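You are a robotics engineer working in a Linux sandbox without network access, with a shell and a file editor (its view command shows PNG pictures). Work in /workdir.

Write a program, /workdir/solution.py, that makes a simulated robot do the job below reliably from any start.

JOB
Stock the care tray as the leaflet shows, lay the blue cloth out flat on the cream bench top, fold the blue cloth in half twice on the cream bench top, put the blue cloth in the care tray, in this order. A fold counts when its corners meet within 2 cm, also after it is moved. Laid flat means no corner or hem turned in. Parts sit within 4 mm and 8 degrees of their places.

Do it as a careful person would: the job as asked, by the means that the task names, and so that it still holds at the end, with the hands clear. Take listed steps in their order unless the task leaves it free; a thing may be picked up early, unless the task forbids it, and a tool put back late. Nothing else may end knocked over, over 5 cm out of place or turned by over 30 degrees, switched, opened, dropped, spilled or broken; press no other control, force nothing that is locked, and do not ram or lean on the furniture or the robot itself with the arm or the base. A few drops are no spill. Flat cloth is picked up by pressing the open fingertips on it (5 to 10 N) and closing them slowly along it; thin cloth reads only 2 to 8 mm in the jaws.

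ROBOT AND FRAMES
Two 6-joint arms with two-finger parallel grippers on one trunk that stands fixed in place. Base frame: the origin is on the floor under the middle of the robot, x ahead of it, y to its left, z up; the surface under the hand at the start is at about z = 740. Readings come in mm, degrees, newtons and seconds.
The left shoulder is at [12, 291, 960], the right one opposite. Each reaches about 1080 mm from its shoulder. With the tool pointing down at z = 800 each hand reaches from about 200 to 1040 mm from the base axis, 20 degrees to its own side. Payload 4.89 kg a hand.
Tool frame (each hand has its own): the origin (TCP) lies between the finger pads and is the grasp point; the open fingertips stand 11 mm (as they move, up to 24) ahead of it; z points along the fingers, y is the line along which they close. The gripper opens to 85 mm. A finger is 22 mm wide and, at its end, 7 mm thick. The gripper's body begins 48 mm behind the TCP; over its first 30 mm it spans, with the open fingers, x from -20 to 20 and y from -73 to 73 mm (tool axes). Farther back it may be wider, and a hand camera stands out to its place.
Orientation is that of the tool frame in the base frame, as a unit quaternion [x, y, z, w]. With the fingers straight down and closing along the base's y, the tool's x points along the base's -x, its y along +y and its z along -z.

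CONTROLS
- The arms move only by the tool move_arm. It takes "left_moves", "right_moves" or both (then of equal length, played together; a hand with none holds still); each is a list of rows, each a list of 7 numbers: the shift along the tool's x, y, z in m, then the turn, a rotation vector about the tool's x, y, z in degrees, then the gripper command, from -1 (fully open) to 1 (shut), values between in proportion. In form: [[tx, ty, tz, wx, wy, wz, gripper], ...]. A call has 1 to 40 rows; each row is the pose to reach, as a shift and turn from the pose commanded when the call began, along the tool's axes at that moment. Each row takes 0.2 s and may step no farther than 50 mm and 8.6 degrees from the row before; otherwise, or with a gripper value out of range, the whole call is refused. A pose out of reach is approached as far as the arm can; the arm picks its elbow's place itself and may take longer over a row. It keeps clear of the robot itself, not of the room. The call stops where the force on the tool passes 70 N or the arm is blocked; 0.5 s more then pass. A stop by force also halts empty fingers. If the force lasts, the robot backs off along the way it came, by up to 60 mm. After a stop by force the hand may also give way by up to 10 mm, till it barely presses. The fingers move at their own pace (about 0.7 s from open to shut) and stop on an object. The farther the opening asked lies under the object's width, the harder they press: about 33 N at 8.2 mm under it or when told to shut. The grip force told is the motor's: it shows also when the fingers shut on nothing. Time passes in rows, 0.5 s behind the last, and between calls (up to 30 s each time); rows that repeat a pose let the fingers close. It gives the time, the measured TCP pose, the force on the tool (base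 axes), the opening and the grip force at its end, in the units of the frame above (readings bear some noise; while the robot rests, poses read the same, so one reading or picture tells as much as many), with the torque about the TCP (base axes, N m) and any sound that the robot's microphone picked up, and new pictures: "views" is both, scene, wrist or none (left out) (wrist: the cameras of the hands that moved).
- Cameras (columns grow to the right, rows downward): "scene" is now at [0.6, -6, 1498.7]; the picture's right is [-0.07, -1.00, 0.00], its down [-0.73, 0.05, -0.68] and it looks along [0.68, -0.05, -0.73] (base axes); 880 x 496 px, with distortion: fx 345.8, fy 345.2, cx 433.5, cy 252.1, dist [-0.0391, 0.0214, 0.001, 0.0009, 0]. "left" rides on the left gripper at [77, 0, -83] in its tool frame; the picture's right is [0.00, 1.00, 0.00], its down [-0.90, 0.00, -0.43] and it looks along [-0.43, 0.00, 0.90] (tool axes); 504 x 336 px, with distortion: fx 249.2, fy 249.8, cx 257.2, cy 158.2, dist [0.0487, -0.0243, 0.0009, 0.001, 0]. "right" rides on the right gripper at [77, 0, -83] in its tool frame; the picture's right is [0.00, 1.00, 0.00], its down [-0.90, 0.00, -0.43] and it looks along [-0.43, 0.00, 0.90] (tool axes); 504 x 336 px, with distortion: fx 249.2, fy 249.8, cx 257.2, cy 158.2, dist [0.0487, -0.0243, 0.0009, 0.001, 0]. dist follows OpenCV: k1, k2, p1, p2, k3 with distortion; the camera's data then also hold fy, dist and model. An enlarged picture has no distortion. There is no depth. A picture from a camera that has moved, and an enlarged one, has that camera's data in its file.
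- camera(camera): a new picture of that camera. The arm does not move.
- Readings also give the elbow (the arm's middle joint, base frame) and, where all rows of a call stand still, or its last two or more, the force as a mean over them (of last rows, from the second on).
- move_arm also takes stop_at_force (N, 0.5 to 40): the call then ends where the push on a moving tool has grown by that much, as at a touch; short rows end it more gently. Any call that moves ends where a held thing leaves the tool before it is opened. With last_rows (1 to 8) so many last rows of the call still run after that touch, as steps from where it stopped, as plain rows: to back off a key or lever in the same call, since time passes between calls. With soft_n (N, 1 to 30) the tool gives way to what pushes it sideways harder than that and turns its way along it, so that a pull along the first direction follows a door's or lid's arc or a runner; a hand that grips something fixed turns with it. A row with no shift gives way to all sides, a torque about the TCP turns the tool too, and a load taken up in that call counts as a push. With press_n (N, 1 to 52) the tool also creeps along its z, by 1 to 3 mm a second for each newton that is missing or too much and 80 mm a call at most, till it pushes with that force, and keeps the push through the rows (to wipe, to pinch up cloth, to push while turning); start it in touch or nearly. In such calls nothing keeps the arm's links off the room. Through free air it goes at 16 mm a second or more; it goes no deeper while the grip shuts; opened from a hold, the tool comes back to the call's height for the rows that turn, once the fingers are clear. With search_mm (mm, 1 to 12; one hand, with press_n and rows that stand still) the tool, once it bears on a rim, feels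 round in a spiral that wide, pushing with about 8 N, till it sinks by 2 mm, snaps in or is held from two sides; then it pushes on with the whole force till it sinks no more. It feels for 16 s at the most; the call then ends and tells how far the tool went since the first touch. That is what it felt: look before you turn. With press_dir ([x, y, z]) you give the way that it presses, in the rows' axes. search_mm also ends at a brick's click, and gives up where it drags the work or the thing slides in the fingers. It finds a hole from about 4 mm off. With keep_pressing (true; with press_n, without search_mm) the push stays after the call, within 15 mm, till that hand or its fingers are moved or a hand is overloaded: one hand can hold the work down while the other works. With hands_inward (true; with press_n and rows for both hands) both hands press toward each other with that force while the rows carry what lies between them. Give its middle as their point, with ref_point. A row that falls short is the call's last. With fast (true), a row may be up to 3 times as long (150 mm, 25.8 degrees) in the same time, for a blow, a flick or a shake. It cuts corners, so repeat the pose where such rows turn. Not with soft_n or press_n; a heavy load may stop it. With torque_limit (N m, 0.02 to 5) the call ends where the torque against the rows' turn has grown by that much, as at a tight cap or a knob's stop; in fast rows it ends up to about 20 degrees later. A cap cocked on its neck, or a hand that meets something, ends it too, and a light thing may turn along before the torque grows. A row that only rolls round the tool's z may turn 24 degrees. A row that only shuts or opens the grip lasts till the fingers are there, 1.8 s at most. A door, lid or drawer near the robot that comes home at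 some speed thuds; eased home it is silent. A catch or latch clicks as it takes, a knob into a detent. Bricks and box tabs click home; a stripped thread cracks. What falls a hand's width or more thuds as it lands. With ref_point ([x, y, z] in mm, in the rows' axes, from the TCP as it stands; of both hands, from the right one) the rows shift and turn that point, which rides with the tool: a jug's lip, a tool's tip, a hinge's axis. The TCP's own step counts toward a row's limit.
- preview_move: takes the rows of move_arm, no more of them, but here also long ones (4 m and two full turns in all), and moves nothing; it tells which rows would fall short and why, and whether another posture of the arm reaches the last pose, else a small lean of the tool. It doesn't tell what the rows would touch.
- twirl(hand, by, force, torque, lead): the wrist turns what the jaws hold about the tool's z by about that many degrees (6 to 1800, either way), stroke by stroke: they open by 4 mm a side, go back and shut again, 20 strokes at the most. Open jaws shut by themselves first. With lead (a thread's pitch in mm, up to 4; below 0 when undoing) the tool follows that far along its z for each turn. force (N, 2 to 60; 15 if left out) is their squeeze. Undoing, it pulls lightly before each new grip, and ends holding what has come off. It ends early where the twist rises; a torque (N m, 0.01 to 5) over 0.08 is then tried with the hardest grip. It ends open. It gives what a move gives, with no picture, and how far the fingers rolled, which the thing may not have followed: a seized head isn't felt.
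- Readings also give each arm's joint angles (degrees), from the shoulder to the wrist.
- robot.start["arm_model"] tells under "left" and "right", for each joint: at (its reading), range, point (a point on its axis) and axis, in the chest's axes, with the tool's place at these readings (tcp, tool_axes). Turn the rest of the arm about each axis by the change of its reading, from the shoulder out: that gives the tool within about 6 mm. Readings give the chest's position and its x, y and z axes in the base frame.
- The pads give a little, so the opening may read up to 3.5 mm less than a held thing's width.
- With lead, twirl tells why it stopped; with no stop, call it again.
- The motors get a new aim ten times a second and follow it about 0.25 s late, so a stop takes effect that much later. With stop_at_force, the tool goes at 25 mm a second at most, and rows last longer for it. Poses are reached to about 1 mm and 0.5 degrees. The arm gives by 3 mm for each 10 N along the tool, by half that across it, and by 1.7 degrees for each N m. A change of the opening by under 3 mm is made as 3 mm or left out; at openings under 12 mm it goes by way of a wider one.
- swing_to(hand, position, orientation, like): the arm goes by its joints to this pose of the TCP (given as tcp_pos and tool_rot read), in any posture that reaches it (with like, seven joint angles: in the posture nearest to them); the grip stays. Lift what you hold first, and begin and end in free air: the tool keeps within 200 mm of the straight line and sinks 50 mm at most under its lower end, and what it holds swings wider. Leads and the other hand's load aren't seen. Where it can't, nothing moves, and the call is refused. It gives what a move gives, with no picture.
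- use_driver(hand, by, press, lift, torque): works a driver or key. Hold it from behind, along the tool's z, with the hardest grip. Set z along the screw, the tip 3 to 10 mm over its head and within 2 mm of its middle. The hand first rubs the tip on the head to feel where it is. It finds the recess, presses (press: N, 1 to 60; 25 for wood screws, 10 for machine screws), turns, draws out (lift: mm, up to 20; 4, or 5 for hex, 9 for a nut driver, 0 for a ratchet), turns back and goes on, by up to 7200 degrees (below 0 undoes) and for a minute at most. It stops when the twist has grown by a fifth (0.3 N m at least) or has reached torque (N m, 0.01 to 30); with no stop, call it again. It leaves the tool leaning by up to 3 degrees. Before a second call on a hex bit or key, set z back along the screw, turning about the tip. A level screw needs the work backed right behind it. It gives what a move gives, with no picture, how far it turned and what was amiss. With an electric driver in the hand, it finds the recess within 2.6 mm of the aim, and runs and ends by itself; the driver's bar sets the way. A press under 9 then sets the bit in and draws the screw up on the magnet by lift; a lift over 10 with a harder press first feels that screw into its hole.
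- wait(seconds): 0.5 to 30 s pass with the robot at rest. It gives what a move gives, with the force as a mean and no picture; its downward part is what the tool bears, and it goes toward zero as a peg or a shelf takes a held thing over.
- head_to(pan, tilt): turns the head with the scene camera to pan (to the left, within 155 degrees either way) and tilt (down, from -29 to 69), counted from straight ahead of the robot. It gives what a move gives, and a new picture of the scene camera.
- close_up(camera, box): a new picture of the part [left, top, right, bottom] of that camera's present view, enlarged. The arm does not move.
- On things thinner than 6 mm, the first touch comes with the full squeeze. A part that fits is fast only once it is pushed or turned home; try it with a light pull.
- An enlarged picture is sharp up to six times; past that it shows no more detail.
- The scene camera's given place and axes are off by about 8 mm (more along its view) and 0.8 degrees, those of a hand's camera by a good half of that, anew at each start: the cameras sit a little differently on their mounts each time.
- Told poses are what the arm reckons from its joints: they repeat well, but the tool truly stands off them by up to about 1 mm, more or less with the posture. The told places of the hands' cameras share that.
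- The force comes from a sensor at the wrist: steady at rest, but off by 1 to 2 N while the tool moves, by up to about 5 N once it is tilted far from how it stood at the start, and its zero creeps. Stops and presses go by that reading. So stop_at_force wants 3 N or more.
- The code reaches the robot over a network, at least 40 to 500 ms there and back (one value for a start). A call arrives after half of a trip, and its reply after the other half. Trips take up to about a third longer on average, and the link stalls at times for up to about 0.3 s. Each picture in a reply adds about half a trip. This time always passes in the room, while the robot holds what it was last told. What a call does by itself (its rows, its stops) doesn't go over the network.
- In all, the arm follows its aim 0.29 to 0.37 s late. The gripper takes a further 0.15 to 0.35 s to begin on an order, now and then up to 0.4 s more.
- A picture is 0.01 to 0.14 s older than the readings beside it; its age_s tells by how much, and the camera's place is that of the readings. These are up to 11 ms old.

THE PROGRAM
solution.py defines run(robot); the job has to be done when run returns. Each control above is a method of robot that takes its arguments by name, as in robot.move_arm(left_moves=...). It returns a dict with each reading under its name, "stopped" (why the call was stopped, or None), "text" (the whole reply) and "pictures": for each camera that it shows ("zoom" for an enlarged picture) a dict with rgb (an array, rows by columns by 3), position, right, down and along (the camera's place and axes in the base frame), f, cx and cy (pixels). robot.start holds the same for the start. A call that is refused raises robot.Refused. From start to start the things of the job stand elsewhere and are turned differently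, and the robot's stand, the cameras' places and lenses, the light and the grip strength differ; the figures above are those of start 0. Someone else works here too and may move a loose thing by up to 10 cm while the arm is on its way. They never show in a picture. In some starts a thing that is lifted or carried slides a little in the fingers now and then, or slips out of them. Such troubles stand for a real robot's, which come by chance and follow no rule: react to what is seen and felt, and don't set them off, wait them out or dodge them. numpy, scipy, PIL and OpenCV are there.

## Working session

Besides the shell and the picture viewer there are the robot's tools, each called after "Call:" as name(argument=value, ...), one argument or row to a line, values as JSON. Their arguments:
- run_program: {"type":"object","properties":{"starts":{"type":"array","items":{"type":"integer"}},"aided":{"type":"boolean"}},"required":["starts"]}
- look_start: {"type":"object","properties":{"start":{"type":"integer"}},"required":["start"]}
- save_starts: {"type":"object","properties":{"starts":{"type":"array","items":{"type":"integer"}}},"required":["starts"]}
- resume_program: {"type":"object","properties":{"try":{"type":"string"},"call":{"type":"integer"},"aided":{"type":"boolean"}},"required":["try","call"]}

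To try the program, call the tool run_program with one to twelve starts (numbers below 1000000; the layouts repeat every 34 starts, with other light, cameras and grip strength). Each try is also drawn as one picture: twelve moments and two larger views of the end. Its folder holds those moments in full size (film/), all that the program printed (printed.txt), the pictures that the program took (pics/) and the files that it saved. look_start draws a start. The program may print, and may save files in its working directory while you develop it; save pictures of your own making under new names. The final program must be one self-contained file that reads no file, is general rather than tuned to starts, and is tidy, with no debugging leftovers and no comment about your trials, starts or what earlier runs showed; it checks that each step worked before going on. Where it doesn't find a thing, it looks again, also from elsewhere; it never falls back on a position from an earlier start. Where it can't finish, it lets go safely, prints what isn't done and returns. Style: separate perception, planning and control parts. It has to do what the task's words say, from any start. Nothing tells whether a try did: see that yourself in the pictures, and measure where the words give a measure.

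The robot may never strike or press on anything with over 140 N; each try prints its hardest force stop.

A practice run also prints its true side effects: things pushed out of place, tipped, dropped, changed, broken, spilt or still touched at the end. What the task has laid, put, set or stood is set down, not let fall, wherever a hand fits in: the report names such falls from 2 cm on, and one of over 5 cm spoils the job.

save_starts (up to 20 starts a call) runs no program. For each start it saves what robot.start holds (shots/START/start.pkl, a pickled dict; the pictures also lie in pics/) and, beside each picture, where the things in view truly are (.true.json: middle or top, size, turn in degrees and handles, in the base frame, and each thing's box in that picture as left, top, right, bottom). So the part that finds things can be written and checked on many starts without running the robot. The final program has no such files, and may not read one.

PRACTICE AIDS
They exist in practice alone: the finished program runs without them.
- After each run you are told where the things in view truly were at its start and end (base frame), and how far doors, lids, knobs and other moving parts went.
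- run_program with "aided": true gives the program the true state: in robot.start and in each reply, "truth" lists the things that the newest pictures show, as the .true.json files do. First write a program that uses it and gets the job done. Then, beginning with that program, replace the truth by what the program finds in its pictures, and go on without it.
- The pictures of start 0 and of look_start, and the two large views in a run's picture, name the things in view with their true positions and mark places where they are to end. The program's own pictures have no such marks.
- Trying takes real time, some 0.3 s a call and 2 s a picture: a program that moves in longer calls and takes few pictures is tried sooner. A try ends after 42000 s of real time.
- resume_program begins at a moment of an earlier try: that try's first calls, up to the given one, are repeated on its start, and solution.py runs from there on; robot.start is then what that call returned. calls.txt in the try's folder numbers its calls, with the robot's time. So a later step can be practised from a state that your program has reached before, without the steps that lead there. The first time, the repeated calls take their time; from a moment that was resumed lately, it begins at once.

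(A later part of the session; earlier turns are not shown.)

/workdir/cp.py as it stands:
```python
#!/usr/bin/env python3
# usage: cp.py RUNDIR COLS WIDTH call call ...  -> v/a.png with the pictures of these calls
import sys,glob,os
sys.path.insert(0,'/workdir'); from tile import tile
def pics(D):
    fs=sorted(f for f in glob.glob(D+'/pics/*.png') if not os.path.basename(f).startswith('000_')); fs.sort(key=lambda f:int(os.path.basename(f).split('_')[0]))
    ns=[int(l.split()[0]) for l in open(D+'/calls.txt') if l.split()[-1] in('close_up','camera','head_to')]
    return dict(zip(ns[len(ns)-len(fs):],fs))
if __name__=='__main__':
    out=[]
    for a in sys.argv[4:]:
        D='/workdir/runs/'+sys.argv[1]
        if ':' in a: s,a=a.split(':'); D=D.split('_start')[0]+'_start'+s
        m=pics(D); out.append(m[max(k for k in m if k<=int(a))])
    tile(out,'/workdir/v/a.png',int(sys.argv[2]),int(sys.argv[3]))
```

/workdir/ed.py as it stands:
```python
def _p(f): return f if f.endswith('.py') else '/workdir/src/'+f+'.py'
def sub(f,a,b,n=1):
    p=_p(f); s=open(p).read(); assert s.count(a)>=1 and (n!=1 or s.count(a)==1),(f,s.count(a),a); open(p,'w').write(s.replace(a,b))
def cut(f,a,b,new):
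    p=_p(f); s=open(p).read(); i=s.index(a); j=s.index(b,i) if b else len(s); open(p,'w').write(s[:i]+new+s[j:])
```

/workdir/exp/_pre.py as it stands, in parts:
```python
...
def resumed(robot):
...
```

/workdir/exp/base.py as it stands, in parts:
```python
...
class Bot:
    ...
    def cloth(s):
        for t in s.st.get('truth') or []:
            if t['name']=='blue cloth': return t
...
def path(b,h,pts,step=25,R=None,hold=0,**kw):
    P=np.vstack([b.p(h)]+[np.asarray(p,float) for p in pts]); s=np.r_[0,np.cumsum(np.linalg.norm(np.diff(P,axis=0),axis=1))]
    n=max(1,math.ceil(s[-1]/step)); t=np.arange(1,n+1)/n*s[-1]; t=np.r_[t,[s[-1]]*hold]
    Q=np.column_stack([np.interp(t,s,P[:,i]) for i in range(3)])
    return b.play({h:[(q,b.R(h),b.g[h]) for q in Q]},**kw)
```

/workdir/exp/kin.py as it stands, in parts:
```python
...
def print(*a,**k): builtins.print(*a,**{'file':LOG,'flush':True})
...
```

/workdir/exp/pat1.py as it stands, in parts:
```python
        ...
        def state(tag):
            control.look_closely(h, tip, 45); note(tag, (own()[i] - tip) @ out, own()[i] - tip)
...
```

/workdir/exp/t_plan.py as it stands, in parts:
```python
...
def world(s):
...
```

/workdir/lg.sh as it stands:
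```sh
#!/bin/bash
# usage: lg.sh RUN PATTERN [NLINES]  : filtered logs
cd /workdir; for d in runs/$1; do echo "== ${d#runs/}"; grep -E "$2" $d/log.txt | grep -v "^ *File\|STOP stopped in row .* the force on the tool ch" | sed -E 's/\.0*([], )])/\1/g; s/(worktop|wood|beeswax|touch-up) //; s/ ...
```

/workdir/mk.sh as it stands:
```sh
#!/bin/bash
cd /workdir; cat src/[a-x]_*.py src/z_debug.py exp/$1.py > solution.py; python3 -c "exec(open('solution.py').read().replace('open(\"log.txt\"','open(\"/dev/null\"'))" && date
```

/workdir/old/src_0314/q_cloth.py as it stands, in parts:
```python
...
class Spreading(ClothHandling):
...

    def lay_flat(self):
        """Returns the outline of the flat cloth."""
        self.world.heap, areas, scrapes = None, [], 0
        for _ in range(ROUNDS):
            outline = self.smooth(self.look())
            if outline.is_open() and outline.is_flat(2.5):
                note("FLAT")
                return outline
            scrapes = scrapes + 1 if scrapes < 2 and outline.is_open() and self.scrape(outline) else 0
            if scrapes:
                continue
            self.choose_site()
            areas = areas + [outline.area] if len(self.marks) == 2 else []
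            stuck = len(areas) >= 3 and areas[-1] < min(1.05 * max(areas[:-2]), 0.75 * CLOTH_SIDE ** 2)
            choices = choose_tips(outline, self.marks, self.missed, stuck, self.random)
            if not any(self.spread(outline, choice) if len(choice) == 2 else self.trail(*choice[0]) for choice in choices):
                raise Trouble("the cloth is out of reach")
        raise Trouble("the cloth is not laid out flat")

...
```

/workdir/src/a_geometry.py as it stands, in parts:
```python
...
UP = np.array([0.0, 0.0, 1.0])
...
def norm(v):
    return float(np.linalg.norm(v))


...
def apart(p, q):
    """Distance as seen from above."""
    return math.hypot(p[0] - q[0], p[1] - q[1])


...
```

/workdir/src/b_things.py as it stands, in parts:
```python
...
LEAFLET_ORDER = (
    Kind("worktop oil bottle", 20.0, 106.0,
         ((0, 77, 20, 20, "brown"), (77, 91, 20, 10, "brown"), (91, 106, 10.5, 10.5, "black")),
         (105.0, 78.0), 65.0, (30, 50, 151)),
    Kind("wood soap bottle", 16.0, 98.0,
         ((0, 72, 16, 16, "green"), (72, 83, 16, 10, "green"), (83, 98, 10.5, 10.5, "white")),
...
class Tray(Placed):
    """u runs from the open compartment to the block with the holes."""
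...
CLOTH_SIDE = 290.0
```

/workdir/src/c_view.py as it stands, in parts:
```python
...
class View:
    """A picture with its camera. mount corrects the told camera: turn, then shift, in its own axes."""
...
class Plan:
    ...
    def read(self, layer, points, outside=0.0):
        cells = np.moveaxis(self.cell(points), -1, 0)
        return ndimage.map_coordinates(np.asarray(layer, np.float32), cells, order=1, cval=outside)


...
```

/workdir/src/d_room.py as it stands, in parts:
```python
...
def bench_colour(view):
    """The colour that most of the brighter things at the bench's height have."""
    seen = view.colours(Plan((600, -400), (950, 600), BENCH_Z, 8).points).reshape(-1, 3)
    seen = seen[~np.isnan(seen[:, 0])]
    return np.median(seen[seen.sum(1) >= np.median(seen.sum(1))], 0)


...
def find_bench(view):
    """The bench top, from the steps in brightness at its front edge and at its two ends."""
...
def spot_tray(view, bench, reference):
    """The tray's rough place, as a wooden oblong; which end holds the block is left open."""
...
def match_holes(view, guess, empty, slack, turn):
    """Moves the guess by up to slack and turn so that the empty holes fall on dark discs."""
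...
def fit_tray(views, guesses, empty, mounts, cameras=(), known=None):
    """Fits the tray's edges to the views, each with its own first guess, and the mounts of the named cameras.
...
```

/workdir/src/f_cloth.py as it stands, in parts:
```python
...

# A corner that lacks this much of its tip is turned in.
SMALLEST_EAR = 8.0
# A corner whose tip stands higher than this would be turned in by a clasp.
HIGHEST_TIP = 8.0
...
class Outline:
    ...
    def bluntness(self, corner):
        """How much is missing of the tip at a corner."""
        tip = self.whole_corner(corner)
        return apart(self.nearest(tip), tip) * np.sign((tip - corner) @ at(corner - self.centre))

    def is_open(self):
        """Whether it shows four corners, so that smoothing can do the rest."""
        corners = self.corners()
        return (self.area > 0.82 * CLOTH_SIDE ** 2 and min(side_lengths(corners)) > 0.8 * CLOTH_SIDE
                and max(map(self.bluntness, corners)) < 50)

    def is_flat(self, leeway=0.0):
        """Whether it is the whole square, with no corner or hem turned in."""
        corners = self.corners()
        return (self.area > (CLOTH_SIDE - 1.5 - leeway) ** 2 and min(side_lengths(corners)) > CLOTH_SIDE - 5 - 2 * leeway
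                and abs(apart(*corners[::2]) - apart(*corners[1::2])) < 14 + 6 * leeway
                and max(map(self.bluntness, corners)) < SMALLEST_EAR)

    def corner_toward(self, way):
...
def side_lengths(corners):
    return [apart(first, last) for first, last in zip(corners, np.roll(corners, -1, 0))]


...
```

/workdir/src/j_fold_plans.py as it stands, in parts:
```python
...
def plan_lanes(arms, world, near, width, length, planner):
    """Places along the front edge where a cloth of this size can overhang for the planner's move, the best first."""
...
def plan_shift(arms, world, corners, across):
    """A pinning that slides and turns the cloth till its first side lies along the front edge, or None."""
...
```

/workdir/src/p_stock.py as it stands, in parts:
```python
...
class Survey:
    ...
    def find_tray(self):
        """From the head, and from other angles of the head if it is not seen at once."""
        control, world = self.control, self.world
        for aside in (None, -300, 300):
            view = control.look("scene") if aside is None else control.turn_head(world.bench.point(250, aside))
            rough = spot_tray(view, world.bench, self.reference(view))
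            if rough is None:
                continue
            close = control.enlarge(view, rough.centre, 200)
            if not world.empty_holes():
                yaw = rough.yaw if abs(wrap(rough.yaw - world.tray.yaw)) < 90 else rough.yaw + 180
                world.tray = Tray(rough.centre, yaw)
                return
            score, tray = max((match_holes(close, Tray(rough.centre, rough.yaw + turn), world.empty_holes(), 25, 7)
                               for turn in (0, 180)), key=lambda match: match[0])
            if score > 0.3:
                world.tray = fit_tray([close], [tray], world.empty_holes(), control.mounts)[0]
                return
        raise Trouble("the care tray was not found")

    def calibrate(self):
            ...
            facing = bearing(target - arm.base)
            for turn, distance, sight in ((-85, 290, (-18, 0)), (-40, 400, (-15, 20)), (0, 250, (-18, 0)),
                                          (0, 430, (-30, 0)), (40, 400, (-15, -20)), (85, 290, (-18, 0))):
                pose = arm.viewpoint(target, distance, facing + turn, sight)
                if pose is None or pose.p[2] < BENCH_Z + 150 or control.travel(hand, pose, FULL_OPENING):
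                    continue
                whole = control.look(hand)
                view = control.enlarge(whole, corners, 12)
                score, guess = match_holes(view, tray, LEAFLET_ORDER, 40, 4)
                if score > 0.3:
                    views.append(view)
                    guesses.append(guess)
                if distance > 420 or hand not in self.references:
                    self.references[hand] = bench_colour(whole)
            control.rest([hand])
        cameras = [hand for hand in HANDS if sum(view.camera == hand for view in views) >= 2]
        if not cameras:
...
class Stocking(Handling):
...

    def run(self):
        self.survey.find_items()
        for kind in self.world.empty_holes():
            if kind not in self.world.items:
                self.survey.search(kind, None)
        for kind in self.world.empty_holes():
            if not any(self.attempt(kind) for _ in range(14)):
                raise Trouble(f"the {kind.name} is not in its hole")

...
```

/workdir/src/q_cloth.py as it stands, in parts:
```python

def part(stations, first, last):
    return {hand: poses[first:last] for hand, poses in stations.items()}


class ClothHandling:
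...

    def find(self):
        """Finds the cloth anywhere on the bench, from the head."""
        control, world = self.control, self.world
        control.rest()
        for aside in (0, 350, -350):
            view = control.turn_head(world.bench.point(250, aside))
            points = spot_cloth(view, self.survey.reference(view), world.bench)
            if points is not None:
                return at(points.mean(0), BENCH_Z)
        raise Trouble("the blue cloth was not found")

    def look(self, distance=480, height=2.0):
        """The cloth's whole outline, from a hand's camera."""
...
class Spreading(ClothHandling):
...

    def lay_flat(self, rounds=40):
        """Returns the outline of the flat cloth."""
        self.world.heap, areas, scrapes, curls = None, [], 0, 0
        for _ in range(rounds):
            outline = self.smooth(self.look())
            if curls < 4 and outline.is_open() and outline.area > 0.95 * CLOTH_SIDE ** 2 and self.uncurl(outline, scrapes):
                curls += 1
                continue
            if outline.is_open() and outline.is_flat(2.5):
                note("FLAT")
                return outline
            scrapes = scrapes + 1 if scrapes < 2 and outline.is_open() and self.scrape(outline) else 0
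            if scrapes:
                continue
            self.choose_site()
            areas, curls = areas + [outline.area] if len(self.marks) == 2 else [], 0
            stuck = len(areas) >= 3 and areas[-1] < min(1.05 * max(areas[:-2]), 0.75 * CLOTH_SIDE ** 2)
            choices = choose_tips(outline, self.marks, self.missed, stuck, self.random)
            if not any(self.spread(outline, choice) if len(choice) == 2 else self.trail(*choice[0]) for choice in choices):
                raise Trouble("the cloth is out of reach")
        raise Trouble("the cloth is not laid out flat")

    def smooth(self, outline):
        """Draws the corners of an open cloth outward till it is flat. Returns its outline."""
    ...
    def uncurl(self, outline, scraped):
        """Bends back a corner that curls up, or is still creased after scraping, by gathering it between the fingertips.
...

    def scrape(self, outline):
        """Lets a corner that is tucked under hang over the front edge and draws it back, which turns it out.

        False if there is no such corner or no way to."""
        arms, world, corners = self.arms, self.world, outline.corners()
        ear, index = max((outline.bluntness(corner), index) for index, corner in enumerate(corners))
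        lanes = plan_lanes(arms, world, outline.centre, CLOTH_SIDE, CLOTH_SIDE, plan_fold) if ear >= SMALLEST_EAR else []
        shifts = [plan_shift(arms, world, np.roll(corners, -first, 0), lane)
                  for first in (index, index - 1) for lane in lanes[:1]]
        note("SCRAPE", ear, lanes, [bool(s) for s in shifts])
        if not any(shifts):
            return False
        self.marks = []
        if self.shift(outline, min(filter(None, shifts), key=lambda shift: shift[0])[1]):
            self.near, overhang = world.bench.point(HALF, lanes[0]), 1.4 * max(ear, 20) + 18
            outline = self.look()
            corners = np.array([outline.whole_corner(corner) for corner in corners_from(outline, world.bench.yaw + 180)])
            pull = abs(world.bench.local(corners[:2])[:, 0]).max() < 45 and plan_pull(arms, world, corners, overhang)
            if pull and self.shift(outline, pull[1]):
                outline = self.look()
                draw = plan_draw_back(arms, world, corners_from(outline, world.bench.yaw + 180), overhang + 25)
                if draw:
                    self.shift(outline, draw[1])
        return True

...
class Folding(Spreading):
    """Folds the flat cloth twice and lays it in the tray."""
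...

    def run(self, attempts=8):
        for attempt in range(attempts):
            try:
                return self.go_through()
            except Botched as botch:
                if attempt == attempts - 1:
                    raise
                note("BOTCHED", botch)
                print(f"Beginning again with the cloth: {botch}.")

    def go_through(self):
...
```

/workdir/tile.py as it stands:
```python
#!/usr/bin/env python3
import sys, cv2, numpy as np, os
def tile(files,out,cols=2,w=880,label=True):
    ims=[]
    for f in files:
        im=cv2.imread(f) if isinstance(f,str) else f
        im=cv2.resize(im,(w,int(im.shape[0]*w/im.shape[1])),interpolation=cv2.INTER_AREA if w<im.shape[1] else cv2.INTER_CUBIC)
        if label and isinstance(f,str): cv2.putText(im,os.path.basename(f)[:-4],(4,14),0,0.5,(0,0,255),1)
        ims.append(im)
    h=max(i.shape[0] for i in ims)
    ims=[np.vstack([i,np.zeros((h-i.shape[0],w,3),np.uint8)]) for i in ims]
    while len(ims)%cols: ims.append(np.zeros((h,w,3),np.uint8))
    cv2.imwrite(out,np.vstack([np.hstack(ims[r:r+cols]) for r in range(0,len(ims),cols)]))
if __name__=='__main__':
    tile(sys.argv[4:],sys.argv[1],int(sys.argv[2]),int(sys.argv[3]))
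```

```bash
cd /workdir && cat exp/base.py | head -40; python3 tile.py v/a.png 4 400 runs/096_start129/pics/{006_zoom,009_left,010_zoom,017_zoom,020_zoom,031_right,032_zoom,039_zoom}.png
```

```text
import numpy as np, cv2, pickle, time, math
from scipy.spatial.transform import Rotation as Rot, Slerp
def unit(v):
    v=np.asarray(v,float); return v/np.linalg.norm(v)
def frame(z,y):
    z=unit(z); y=np.asarray(y,float); y=unit(y-z*(y@z)); return np.column_stack([np.cross(y,z),y,z])
def down(yaw):
    a=math.radians(yaw); return frame([0,0,-1],[-math.sin(a),math.cos(a),0])
def proj(pic,P):
    d=np.atleast_2d(np.asarray(P,float))-pic['position']
    z=d@pic['along']; x=d@pic['right']/z; y=d@pic['down']/z
    if 'dist' in pic:
        k1,k2,p1,p2,k3=pic['dist']; r=x*x+y*y; s=1+k1*r+k2*r*r
        x,y=x*s+2*p1*x*y+p2*(r+2*x*x), y*s+p1*(r+2*y*y)+2*p2*x*y
    return np.column_stack([pic['f']*x+pic['cx'],pic.get('fy',pic['f'])*y+pic['cy']])
class Bot:
    def __init__(s,robot):
        s.r=robot; s.st=dict(robot.start); s.t0=time.time()
        s.g={h:(-1.0 if s.st[h+'_opening']>80 else (1.0 if s.st[h+'_grip_force']>5 else 1-2*s.st[h+'_opening']/85)) for h in('left','right')}
        s.pics={}
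    def up(s,r):
        s.st.update({k:v for k,v in r.items() if k!='pictures'}); s.pics.update(r.get('pictures') or {})
        if r.get('stopped'): print('  STOP',r['stopped'])
        return r
    def p(s,h): return np.array(s.st[h+'_tcp_pos'],float)
    def R(s,h): return Rot.from_quat(s.st[h+'_tool_rot']).as_matrix()
    def rows(s,h,poses):
        p0,R0=s.p(h),s.R(h)
        return [[*map(float,R0.T@(p-p0)/1000),*map(float,np.degrees(Rot.from_matrix(R0.T@R).as_rotvec())),float(g)] for p,R,g in poses]
    def play(s,tr,**kw):
        n=len(next(iter(tr.values())))
        for i in range(0,n,40):
            r=s.up(s.r.move_arm(**{h+'_moves':s.rows(h,t[i:i+40]) for h,t in tr.items()},**kw))
            for h,t in tr.items(): s.g[h]=t[i:i+40][-1][2]
            if r.get('stopped'): break
        return r
    def go(s,step=40,turn=7.5,hold=0,**kw):
        goals={h:kw.pop(h) for h in('left','right') if h in kw}
        n=1; G={}
        for h,g in goals.items():
```

View /workdir/v/a.png

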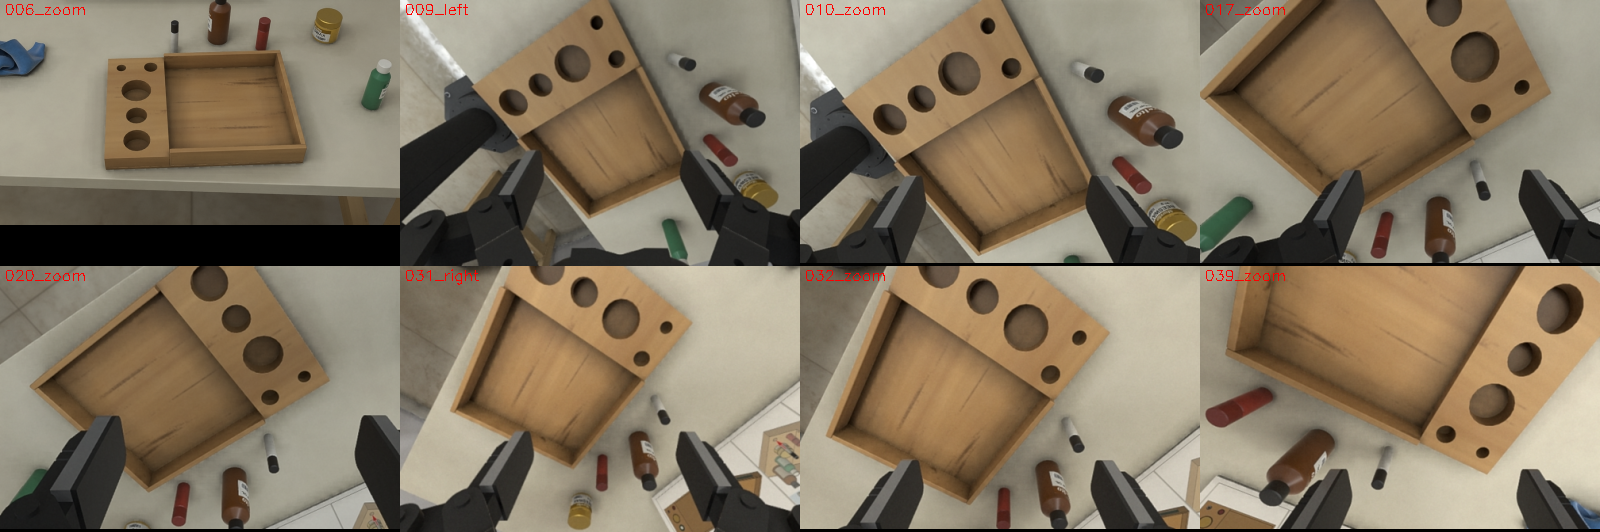

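```bash
cd /workdir && cat exp/lib.py | head -40; cat > exp/t_cal.py <<'E'
import glob,json,sys,os,numpy as np
from PIL import Image
exec(''.join(open(f).read() for f in sorted(glob.glob('/workdir/src/[a-x]_*.py'))))
def note(*a): pass
np.set_printoptions(precision=1,suppress=True,linewidth=200)
def load(f,cam):
    d=json.load(open(f[:-4]+'.json')); d['rgb']=np.array(Image.open(f).convert('RGB')); return View(d,cam,np.zeros(6))
def views_of(run):
    fs=sorted(glob.glob(run+'/pics/*.png'),key=lambda f:(int(os.path.basename(f).split('_')[0]),f)); out=[]
    for a,b in zip(fs,fs[1:]):
        if b.endswith('zoom.png'):
            cam=os.path.basename(a)[:-4].split('_')[1]; out.append((a,b,cam))
            if cam=='scene' and len(out)>3: break
    return out
if __name__=='__main__':
    run=sys.argv[1]; vs=views_of(run)
    whole=load(vs[0][0],'scene'); bench=find_bench(whole); ref=bench_colour(whole); rough=spot_tray(whole,bench,ref); close=load(vs[0][1],'scene')
    s,tray=max((match_holes(close,Tray(rough.centre,rough.yaw+t),LEAFLET_ORDER,25,7) for t in(0,180)),key=lambda m:m[0]); print(s,tray.centre,tray.yaw)
    tray=fit_tray([close],[tray],LEAFLET_ORDER,{'scene':np.zeros(6)})[0]; print(tray.centre,tray.yaw)
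    for a,b,cam in vs[1:]:
        v=load(b,cam); s,g=match_holes(v,tray,LEAFLET_ORDER,40,4)
        print(cam,round(s,2),g.centre,round(g.yaw,1),[round(match_holes(v,Tray(tray.centre+UP*dz,tray.yaw),LEAFLET_ORDER,40,4)[0],2) for dz in(-20,-10,10,20)])
E
python3 exp/t_cal.py runs/096_start129
```

```text
import sys,pickle,glob,json,time; sys.path.insert(0,'/workdir')
for f in sorted(glob.glob('/workdir/src/[a-y]_*.py')): exec(open(f).read())
from tile import tile
np.set_printoptions(precision=2,suppress=True,linewidth=170)
Z6=np.zeros(6)
def loadpic(png):
    d=json.load(open(png[:-4]+'.json')); d={k:(np.array(v) if isinstance(v,list) else v) for k,v in d.items()}; d['rgb']=cv2.imread(png)[:,:,::-1]; return d
def note(*a): print(*[np.round(x,2) if isinstance(x,(float,np.ndarray,np.floating)) else x for x in a],end=' ')
def truth(n): return None
from cp import pics
0.462532103061676 [718. -26. 740.] 95.0
[719.9 -26.2 740. ] 95.23995118305372
left 0.75 [680.9 -23.2 740. ] 95.2 [0.67, 0.76, 0.48, 0.36]
left 0.26 [679.9 -26.2 740. ] 99.2 [0.54, 0.4, 0.13, 0.14]
left 0.11 [718.9 -12.2 740. ] 97.2 [0.35, 0.28, 0.13, 0.17]
left 0.11 [710.9 -24.2 740. ] 91.2 [0.35, 0.21, 0.12, 0.12]
left 0.11 [709.9 -28.2 740. ] 91.2 [0.11, 0.11, 0.12, 0.12]
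left 0.13 [712.9 -24.2 740. ] 94.2 [0.14, 0.13, 0.14, 0.14]
right 0.35 [680.9 -30.2 740. ] 99.2 [0.29, 0.31, 0.25, 0.19]
right 0.39 [680.9 -28.2 740. ] 99.2 [0.45, 0.42, 0.19, 0.13]
right 0.43 [680.9 -29.2 740. ] 99.2 [0.37, 0.37, 0.27, 0.21]
right 0.35 [680.9 -30.2 740. ] 99.2 [0.48, 0.49, 0.12, 0.13]
right 0.33 [680.9 -31.2 740. ] 99.2 [0.46, 0.45, 0.12, 0.13]
right 0.44 [680.9 -31.2 740. ] 99.2 [0.25, 0.42, 0.4, 0.32]
scene 0.46 [715.9 -25.2 740. ] 94.2 [0.38, 0.42, 0.51, 0.59]
```

```bash
cd /workdir && nproc && python3 - <<'E'
from ed import *
sub('src/p_stock.py','score, guess = match_holes(view, tray, LEAFLET_ORDER, 40, 4)','score, guess = match_holes(view, tray, LEAFLET_ORDER, 90, 5)')
E
cat > exp/t_cal2.py <<'E'
import sys; sys.argv=['x']; __name__='m'
exec(open('/workdir/exp/t_cal.py').read()); __name__='__main__'
import multiprocessing as mp
cv2.setNumThreads(1)
def one(run):
    try:
        vs=views_of(run)
        whole=load(vs[0][0],'scene'); bench=find_bench(whole); ref=bench_colour(whole); rough=spot_tray(whole,bench,ref); close=load(vs[0][1],'scene')
        s0,tray=max((match_holes(close,Tray(rough.centre,rough.yaw+t),LEAFLET_ORDER,25,7) for t in(0,180)),key=lambda m:m[0])
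        S={'left':[],'right':[],'scene':[]}; d=0
        for a,b,cam in vs[1:]:
            s,g=match_holes(load(b,cam),tray,LEAFLET_ORDER,90,5); S[cam].append((s,apart(g.centre,tray.centre)))
        return run,s0,S
    except Exception as e: return run,None,repr(e)
runs={f.split('/')[1].split('start')[1]:os.path.dirname(f) for f in sorted(glob.glob('runs/*/cal.pkl')) if len(glob.glob(os.path.dirname(f)+'/pics/00[4-9]*'))>3}
with mp.Pool(os.cpu_count()) as p: R=p.map(one,list(runs.values()))
print(len(R),[r for r in R if r[1] is None][:3])
R=[r for r in R if r[1]]
print('scene',[(r[0][5:],round(r[1],2)) for r in sorted(R,key=lambda r:r[1])[:6]])
for c in('left','right'):
    for r in sorted(R,key=lambda r:min([s for s,_ in r[2][c]]or[0]))[:5]: print(c,r[0][5:],[(round(s,2),round(d)) for s,d in r[2][c]])
print(sorted(round(np.median([d for _,d in r[2]['right']])) for r in R)[-12:])
E
time python3 exp/t_cal2.py
```

```text
2
113 []
scene [('096_start129', 0.46), ('077_start72', 0.51), ('059_start26', 0.53), ('068_start28', 0.54), ('086_start79', 0.58), ('072_start42', 0.58)]
left 085_start71 [(0.55, 12), (0.54, 17), (0.48, 13), (0.47, 18), (0.54, 17), (0.38, 16)]
left 075_start48 [(0.6, 3), (0.63, 1), (0.48, 5), (0.62, 6), (0.55, 8), (0.44, 2)]
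left 075_start47 [(0.61, 32), (0.6, 20), (0.53, 24), (0.62, 19), (0.66, 22), (0.45, 26)]
left 077_start75 [(0.7, 20), (0.67, 19), (0.65, 26), (0.71, 24), (0.72, 29), (0.51, 29)]
left 085_start76 [(0.66, 40), (0.69, 33), (0.54, 32), (0.67, 29), (0.62, 29), (0.52, 31)]
right 096_start132 [(0.5, 39), (0.64, 33), (0.34, 37), (0.58, 36), (0.44, 36), (0.63, 30)]
right 085_start71 [(0.53, 23), (0.73, 22), (0.35, 20), (0.63, 18), (0.6, 18), (0.68, 19)]
right 072_start41 [(0.58, 26), (0.66, 24), (0.38, 21), (0.64, 24), (0.62, 22), (0.7, 13)]
right 075_start55 [(0.69, 24), (0.82, 26), (0.44, 23), (0.7, 25), (0.62, 22), (0.98, 20)]
right 095_start119 [(0.63, 19), (0.74, 18), (0.44, 16), (0.7, 13), (0.76, 12), (0.8, 17)]
[28, 28, 28, 29, 29, 30, 30, 31, 36, 36, 37, 50]
real	9m30.112s
user	17m23.468s
sys	0m16.786s
```

```bash
cd /workdir && python3 - <<'E'
import pickle,glob,cv2,numpy as np
from tile import tile
fs=sorted(glob.glob('runs/096_start132/peer_*.pkl')); out=[]
for f in fs:
    k,c,yaw,C,ref,rgb,v=pickle.load(open(f,'rb')); i=int(np.argmin(np.linalg.norm(C-c,axis=1)))
    if i in(1,2): 
        n='v/p%s_c%d.png'%(f[-6:-4],i); cv2.imwrite(n,rgb[:,:,::-1]); out.append((i,n))
out.sort(); print(len(out)); 
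import subprocess; a=[n for i,n in out if i==1]; b=[n for i,n in out if i==2]
subprocess.run(['python3','tile.py','v/a.png','5','330']+a[:2]+a[-1:]+b[:7])
E
```

```text
15
```

View /workdir/v/a.png

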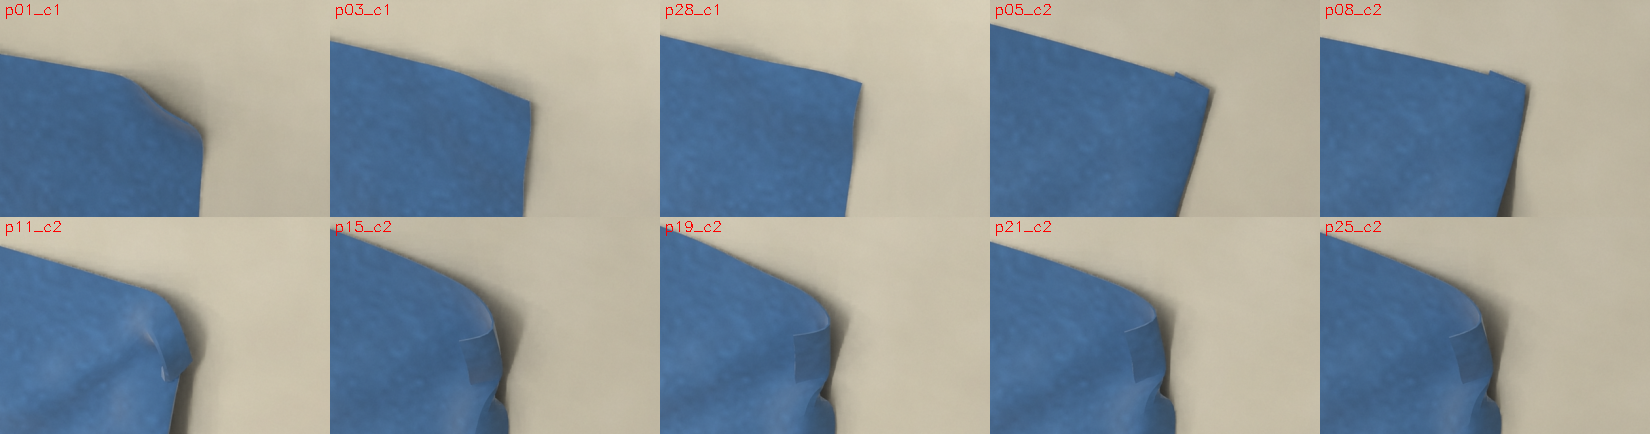

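```bash
cd /workdir && cat res.sh && cat exp/u_head.py exp/u1.py | head -40 && python3 - <<'E'
from ed import *
sub('src/p_stock.py','''            if score > 0.3:
                world.tray = fit_tray([close]''','''            if score > 0.24:
                world.tray = fit_tray([close]''')
sub('src/f_cloth.py','''                and max(map(self.bluntness, corners)) < SMALLEST_EAR)
''','''                and max(map(self.bluntness, corners)) < max(SMALLEST_EAR, 2.6 * leeway))

    def tuck(self, second_guess):
        """How much is missing where a corner or a hem is turned in, and the sides that it belongs to."""
        corners = self.corners()
        ear, index = max((self.bluntness(corner), index) for index, corner in enumerate(corners))
        if ear >= SMALLEST_EAR:
            return ear, (index, index - 1)
        length, index = min((length, index) for index, length in enumerate(side_lengths(corners)))
        at_its_start = apart(corners[index], corners[index - 2]) < apart(corners[index - 1], corners[index - 3])
        hem = index - 1 if at_its_start != second_guess else index + 1
        return CLOTH_SIDE - length, (hem,) if CLOTH_SIDE - length > NARROWEST_TUCK else ()
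''')
sub('src/f_cloth.py','''# A corner that lacks this much of its tip is turned in.
SMALLEST_EAR = 8.0
''','''# A corner that lacks this much of its tip is turned in, and so is a hem if the side next to it lacks that much.
SMALLEST_EAR, NARROWEST_TUCK = 8.0, 10.0
''')
cut('src/q_cloth.py','    def lay_flat(self','            if scrapes:','''    def lay_flat(self):
        """Returns the outline of the flat cloth."""
        self.world.heap, areas, rounds_open, scrapes, curls = None, [], 0, 0, 0
        while self.time_left() > 0:
            outline = self.smooth(self.look())
            if curls < 4 and outline.is_open() and outline.area > 0.95 * CLOTH_SIDE ** 2 and self.uncurl(outline, scrapes):
                curls += 1
                continue
            rounds_open += outline.is_open()
            if outline.is_open() and outline.is_flat(np.clip(0.7 * rounds_open, 2.5, 5.0)):
                note("FLAT")
                return outline
            scrapes = scrapes + 1 if scrapes < 2 and outline.is_open() and self.scrape(outline, scrapes > 0) else 0
''')
cut('src/q_cloth.py','    def scrape(self, outline):','        if not any(shifts):','''    def scrape(self, outline, again):
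        """Lets a corner or a hem that is tucked under hang over the front edge and draws it back, which turns it out.

        False if nothing is tucked under or there is no way to."""
        arms, world, (ear, sides) = self.arms, self.world, outline.tuck(again)
        lanes = plan_lanes(arms, world, outline.centre, CLOTH_SIDE, CLOTH_SIDE, plan_fold) if sides else []
        shifts = [plan_shift(arms, world, np.roll(outline.corners(), -side, 0), lane) for side in sides for lane in lanes[:1]]
        note("SCRAPE", ear, sides, lanes, [bool(s) for s in shifts])
''')
sub('src/q_cloth.py','''    def find(self):
        """Finds the cloth anywhere''','''    def time_left(self):
        return TIME_ALLOWED - self.control.state["clock"]

    def find(self):
        """Finds the cloth anywhere''')
sub('src/q_cloth.py','''

def part(stations, first, last):''','''

# Seconds after which the cloth is given up, and those that a new beginning with it takes.
TIME_ALLOWED, TIME_PER_ATTEMPT = 4800.0, 800.0


def part(stations, first, last):''')
cut('src/q_cloth.py','    def run(self, attempts=8):','                note("BOTCHED"','''    def run(self):
        while True:
            try:
                return self.go_through()
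            except Botched as botch:
                if self.time_left() < TIME_PER_ATTEMPT:
                    raise
''')
E
python3 final.py
```

```text
#!/bin/bash
# usage: res.sh NAME RUNDIR... : build solution.py for resuming; calibrations of all given runs are embedded
cd /workdir; N=$1; shift
python3 - "$@" > exp/_pre.py <<'P'
import sys,pickle,base64
out=[]
for r in sys.argv[1:]:
    s=int(r.split('_start')[1]); cal=pickle.load(open('runs/%s/cal.pkl'%r,'rb'))
    if len(cal)>3: st=cal[3]
    else:
        st=pickle.load(open('shots/%d/start.pkl'%s,'rb')); st={'arm_model':st['arm_model'],'chest position':st['chest position'],'pictures':{'scene':{'position':st['pictures']['scene']['position']}}}
    out.append((cal[:3],st,cal[4] if len(cal)>4 else False))
print('import base64\nPRE=pickle.loads(base64.b64decode(%r))'%base64.b64encode(pickle.dumps(out)))
print('''
class Proxy:
    def __init__(self, robot, start): self._r, self.start = robot, start
    def __getattr__(self, k): return getattr(self._r, k)
def resumed(robot):
    T = robot.head_to(pan=-5, tilt=48)["truth"]
    c = [t for t in T if t["name"] == "care tray" and "centre" in t][0]
    (mounts, refs, pl), st, stocked = min(PRE, key=lambda e: apart(e[0][2][1][0], c["centre"]) * 0.1 + abs(wrap(e[0][2][1][1] - c["yaw"])))
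    world = World(); control = Control(Proxy(robot, {**robot.start, **st}), world); survey = Survey(control); _N[0] = 1
    control.mounts, survey.references = mounts, refs
    world.bench, world.tray, world.leaflet = Bench(*pl[0]), Tray(at(c["centre"], BENCH_Z), c["yaw"]), Leaflet(*pl[2])
    control.rest(); T = control.call("camera", camera="scene")["truth"]
    for k in LEAFLET_ORDER:
        t = truth(k.name)
        if stocked: world.stocked.append(k)
        elif t: world.items[k] = Item(k, at(t["centre"], BENCH_Z), UP)
    return control, survey
''')
P
cat exp/_pre.py exp/$N.py > exp/_all.py; ./mk.sh _all
def heights(f): f.control.look("left"); return (own()[:, 2] - 740).round().tolist()
def uncurl(f, o, i, opening, shut, edge=8, force=6):
    control = f.control; K = o.corners(); c = K[np.argmin(np.linalg.norm(K - own()[i], axis=1))]; tip = o.whole_corner(c); outward = bearing(tip - o.centre)
    opts = []
    for hand, turn in itertools.product(HANDS, (90, -90)):
        pose = pinch_pose(f.arms[hand], f.world, tip - heading(outward) * (edge + opening / 2), outward + turn, opening)
        if pose: opts.append((strain(f.arms[hand], pose), {hand: [Pose(pose.p - heading(outward) * 30 + UP * 6, pose.R), Pose(pose.p + UP * 6, pose.R), pose]}))
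    st = cheapest(f.arms, f.world, opts)[1]; (hand, poses), = st.items()
    f.hover({hand: poses[0]}, opening); control.move(part(st, 0, 1), 18); control.move(part(st, 1, 2), 8)
    control.move({hand: [Pose(poses[2].p + UP * 2, poses[2].R)]}, 18)
    control.play({hand: [control.pose(hand)] * 4}, {hand: [opening] * 3 + [shut]}, press_n=force)
    control.look_closely(hand, tip, 50); print("pinched", control.opening(hand), Placed(tip, outward).local(own()[i]).round())
    control.play({hand: [control.pose(hand)] * 3}, {hand: (shut, shut, opening)}, press_n=force)
    control.lift([hand], 60, 20); control.look_closely(hand, tip, 50); print("after", Placed(tip, outward).local(own()[i]).round())
    return f.look()
def heights(f): f.control.look("left"); return (own()[:, 2] - 740).round().tolist()
def uncurl(f, o, i, opening, shut, edge=8, force=6):
    control = f.control; K = o.corners(); c = K[np.argmin(np.linalg.norm(K - own()[i], axis=1))]; tip = o.whole_corner(c); outward = bearing(tip - o.centre)
    opts = []
    for hand, turn in itertools.product(HANDS, (90, -90)):
        pose = pinch_pose(f.arms[hand], f.world, tip - heading(outward) * (edge + opening / 2), outward + turn, opening)
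        if pose: opts.append((strain(f.arms[hand], pose), {hand: [Pose(pose.p - heading(outward) * 30 + UP * 6, pose.R), Pose(pose.p + UP * 6, pose.R), pose]}))
    st = cheapest(f.arms, f.world, opts)[1]; (hand, poses), = st.items()
    f.hover({hand: poses[0]}, opening); control.move(part(st, 0, 1), 18); control.move(part(st, 1, 2), 8)
    control.move({hand: [Pose(poses[2].p + UP * 2, poses[2].R)]}, 18)
    control.play({hand: [control.pose(hand)] * 4}, {hand: [opening] * 3 + [shut]}, press_n=force)
    control.look_closely(hand, tip, 50); print("pinched", control.opening(hand), Placed(tip, outward).local(own()[i]).round())
    control.play({hand: [control.pose(hand)] * 3}, {hand: (shut, shut, opening)}, press_n=force)
    control.lift([hand], 60, 20); control.look_closely(hand, tip, 50); print("after", Placed(tip, outward).local(own()[i]).round())
    return f.look()
def run(robot):
  try:
    control, survey = resumed(robot); f = Folding(control, survey)
    o = f.look(); print(heights(f))
    for shut in (18, 12, 0, 0): o = uncurl(f, o, 1, 34, shut)
  except Exception: print(traceback.format_exc())
unused globals []
hole undefined {'BLOCK_TOP'} unused set()
3155 lines; over 130: 0
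```

```bash
cd /workdir && cat > exp/k1.py <<'E'
def run(robot):
  global TIME_ALLOWED
  try:
    control, survey = resumed(robot); f = Folding(control, survey); TIME_ALLOWED = control.state["clock"] + 260
    f.scrape(f.look(), False); f.lay_flat()
  except Exception: print(traceback.format_exc()[-300:])
E
./res.sh k1 096_start125 096_start132
```

```text
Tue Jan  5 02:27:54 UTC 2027
```

Call:
resume_program(
  try="096_start125",
  call=271,
  aided=true,
)

```text
start 125: the program ran to its end; ended at 524 s after 94 calls; force stops 0; side effects: none; picture: runs/097_start125/film.png
truly, at the start (base frame, mm): care tray middle [715.0, -145.0, 760.0], turned -91.0 degrees; worktop oil bottle middle [835.0, -386.0, 793.0], turned 118.0 degrees; wood soap bottle middle [723.0, -399.0, 789.0], turned -140.0 degrees; beeswax jar middle [670.0, -497.0, 766.0], turned 68.0 degrees; touch-up stick middle [594.0, -420.0, 775.0], turned -148.0 degrees; touch-up pen middle [968.0, -9.0, 776.0], turned -101.0 degrees; blue cloth middle [733.0, 216.0, 757.0], its own corners [[729.0, 344.0, 741.0], [713.0, 223.0, 741.0], [794.0, 100.0, 741.0], [685.0, 229.0, 755.0]], 19% lying open; cream bench top top [930.0, 0.0, 740.0], turned -90.0 degrees; care tray top [715.0, -99.0, 746.0], turned -91.0 degrees
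truly, at the end (base frame, mm): care tray middle [715.0, -145.0, 760.0], turned -91.0 degrees; worktop oil bottle middle [792.0, -250.0, 799.0], turned -94.0 degrees; wood soap bottle middle [739.0, -251.0, 795.0], turned -90.0 degrees; beeswax jar middle [682.0, -249.0, 772.0], turned -91.0 degrees; touch-up stick middle [626.0, -222.0, 781.0], turned -167.0 degrees; touch-up pen middle [625.0, -276.0, 782.0], turned 129.0 degrees; blue cloth middle [695.0, 209.0, 741.0], its own corners [[536.0, 82.0, 742.0], [565.0, 370.0, 741.0], [855.0, 340.0, 745.0], [826.0, 52.0, 741.0]], 99% lying open; cream bench top top [930.0, 0.0, 740.0], turned -90.0 degrees; care tray top [715.0, -99.0, 746.0], turned -91.0 degrees
```

```bash
cd /workdir; W=150 ./lg.sh '097_start125' 'FACT|SCRAPE|SPREAD|TRAIL|UNCURL|FLAT|SHIFT|NOHOVER|BOTCH' 50
```

```text
== 097_start125
372 #7 FACT 0.94 0.93 sides [258,289,290,283] skew -11.6 blunt [2,4,4,5]
372 #7 SCRAPE 32.4 (-1) (202.8 214.8 190.8 178.8) (True)
392 #13 SHIFT ((10 10 [5.2,-1,1.4]) (0 0 [1.3,2.2,0.7]))
399 #18 FACT 0.93 0.91 sides [258,282,283,286] skew -9.44 blunt [3,4,5,6]
412 #24 SHIFT ((0 0 [1.8,0.6,1.6]) (0 0 [2.5,0.8,0.5]))
434 #38 SHIFT ((0 0 [-0,0.6,1.7]) (0 0 [-0.8,0.6,0.7]))
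442 #43 FACT 1.01 0.98 sides [285,285,292,283] skew 3.32 blunt [5,5,3,4]
465 #56 FACT 1.01 0.98 sides [283,287,288,287] skew 1.86 blunt [5,5,4,3]
487 #69 FACT 1.01 0.98 sides [284,288,291,282] skew 0.72 blunt [5,5,5,3]
509 #82 FACT 1.01 0.99 sides [287,286,289,286] skew 1.56 blunt [5,4,4,3]
523 #94 FLAT
```

Call:
resume_program(
  try="096_start132",
  call=371,
  aided=true,
)

```text
start 132: the program ran to its end; ended at 780 s after 111 calls; force stops 0; side effects: none; picture: runs/098_start132/film.png
truly, at the start (base frame, mm): care tray middle [624.0, -238.0, 760.0], turned -90.0 degrees; worktop oil bottle middle [542.0, -503.0, 793.0], turned 25.0 degrees; wood soap bottle middle [891.0, -323.0, 789.0], turned -55.0 degrees; beeswax jar middle [835.0, -494.0, 766.0], turned 117.0 degrees; touch-up stick middle [870.0, -175.0, 775.0], turned 151.0 degrees; touch-up pen middle [829.0, -209.0, 776.0], turned -69.0 degrees; blue cloth middle [683.0, 48.0, 758.0], its own corners [[638.0, 159.0, 741.0], [642.0, 65.0, 751.0], [795.0, -35.0, 741.0], [617.0, 35.0, 741.0]], 25% lying open; cream bench top top [880.0, -100.0, 740.0], turned -90.0 degrees; care tray top [623.0, -192.0, 746.0], turned -90.0 degrees
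truly, at the end (base frame, mm): care tray middle [624.0, -238.0, 760.0], turned -90.0 degrees; worktop oil bottle middle [702.0, -342.0, 799.0], turned -89.0 degrees; wood soap bottle middle [650.0, -344.0, 795.0], turned -89.0 degrees; beeswax jar middle [593.0, -343.0, 772.0], turned -90.0 degrees; touch-up stick middle [538.0, -318.0, 781.0], turned 111.0 degrees; touch-up pen middle [539.0, -369.0, 782.0], turned -38.0 degrees; blue cloth middle [649.0, 119.0, 741.0], its own corners [[505.0, -33.0, 745.0], [505.0, 262.0, 747.0], [797.0, 270.0, 743.0], [796.0, -21.0, 741.0]], 99% lying open; cream bench top top [880.0, -100.0, 740.0], turned -90.0 degrees; care tray top [623.0, -192.0, 746.0], turned -90.0 degrees; care kit leaflet middle [1043.0, -162.0, 873.0], turned -90.0 degrees
```

```bash
cd /workdir && W=150 ./lg.sh '098_start132' 'FACT|SCRAPE|SPREAD|TRAIL|UNCURL|FLAT|NOHOVER|BOTCH' 50; python3 final.py use; mkdir -p src_099; cp src/*.py src_099/; grep -n "note(\|truth\|pickle\|open(" solution.py | head
```

```text
== 098_start132
587 #7 FACT 0.98 0.95 sides [289,286,271,293] skew 8.91 blunt [1,6,1,3]
587 #7 SCRAPE 19.1 (3) (210.6 222.6 198.6 186.6) (True)
611 #18 FACT 1 0.98 sides [287,284,288,293] skew 17.6 blunt [2,5,-0,4]
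633 #32 FACT 0.86 0.86 sides [248,285,252,284] skew 13.3 blunt [6,5,-0,1]
655 #43 FACT 1 0.99 sides [288,284,289,291] skew 17.8 blunt [2,6,2,5]
680 #56 FACT 1.01 0.99 sides [289,287,287,291] skew 17 blunt [2,5,1,4]
702 #69 FACT 1.01 0.98 sides [288,286,290,292] skew 17.6 blunt [2,5,-0,4]
726 #82 FACT 1.01 0.98 sides [288,288,285,294] skew 17.2 blunt [2,4,-1,4]
751 #95 FACT 1.01 0.99 sides [286,287,289,294] skew 16.9 blunt [1,5,0,4]
779 #111 FLAT
unused globals []
hole undefined {'BLOCK_TOP'} unused set()
3155 lines; over 130: 0
949:    def is_open(self):
2794:            if curls < 4 and outline.is_open() and outline.area > 0.95 * CLOTH_SIDE ** 2 and self.uncurl(outline, scrapes):
2797:            rounds_open += outline.is_open()
2798:            if outline.is_open() and outline.is_flat(np.clip(0.7 * rounds_open, 2.5, 5.0)):
2800:            scrapes = scrapes + 1 if scrapes < 2 and outline.is_open() and self.scrape(outline, scrapes > 0) else 0
2814:        while len(done) < 4 and outline.is_open():
```

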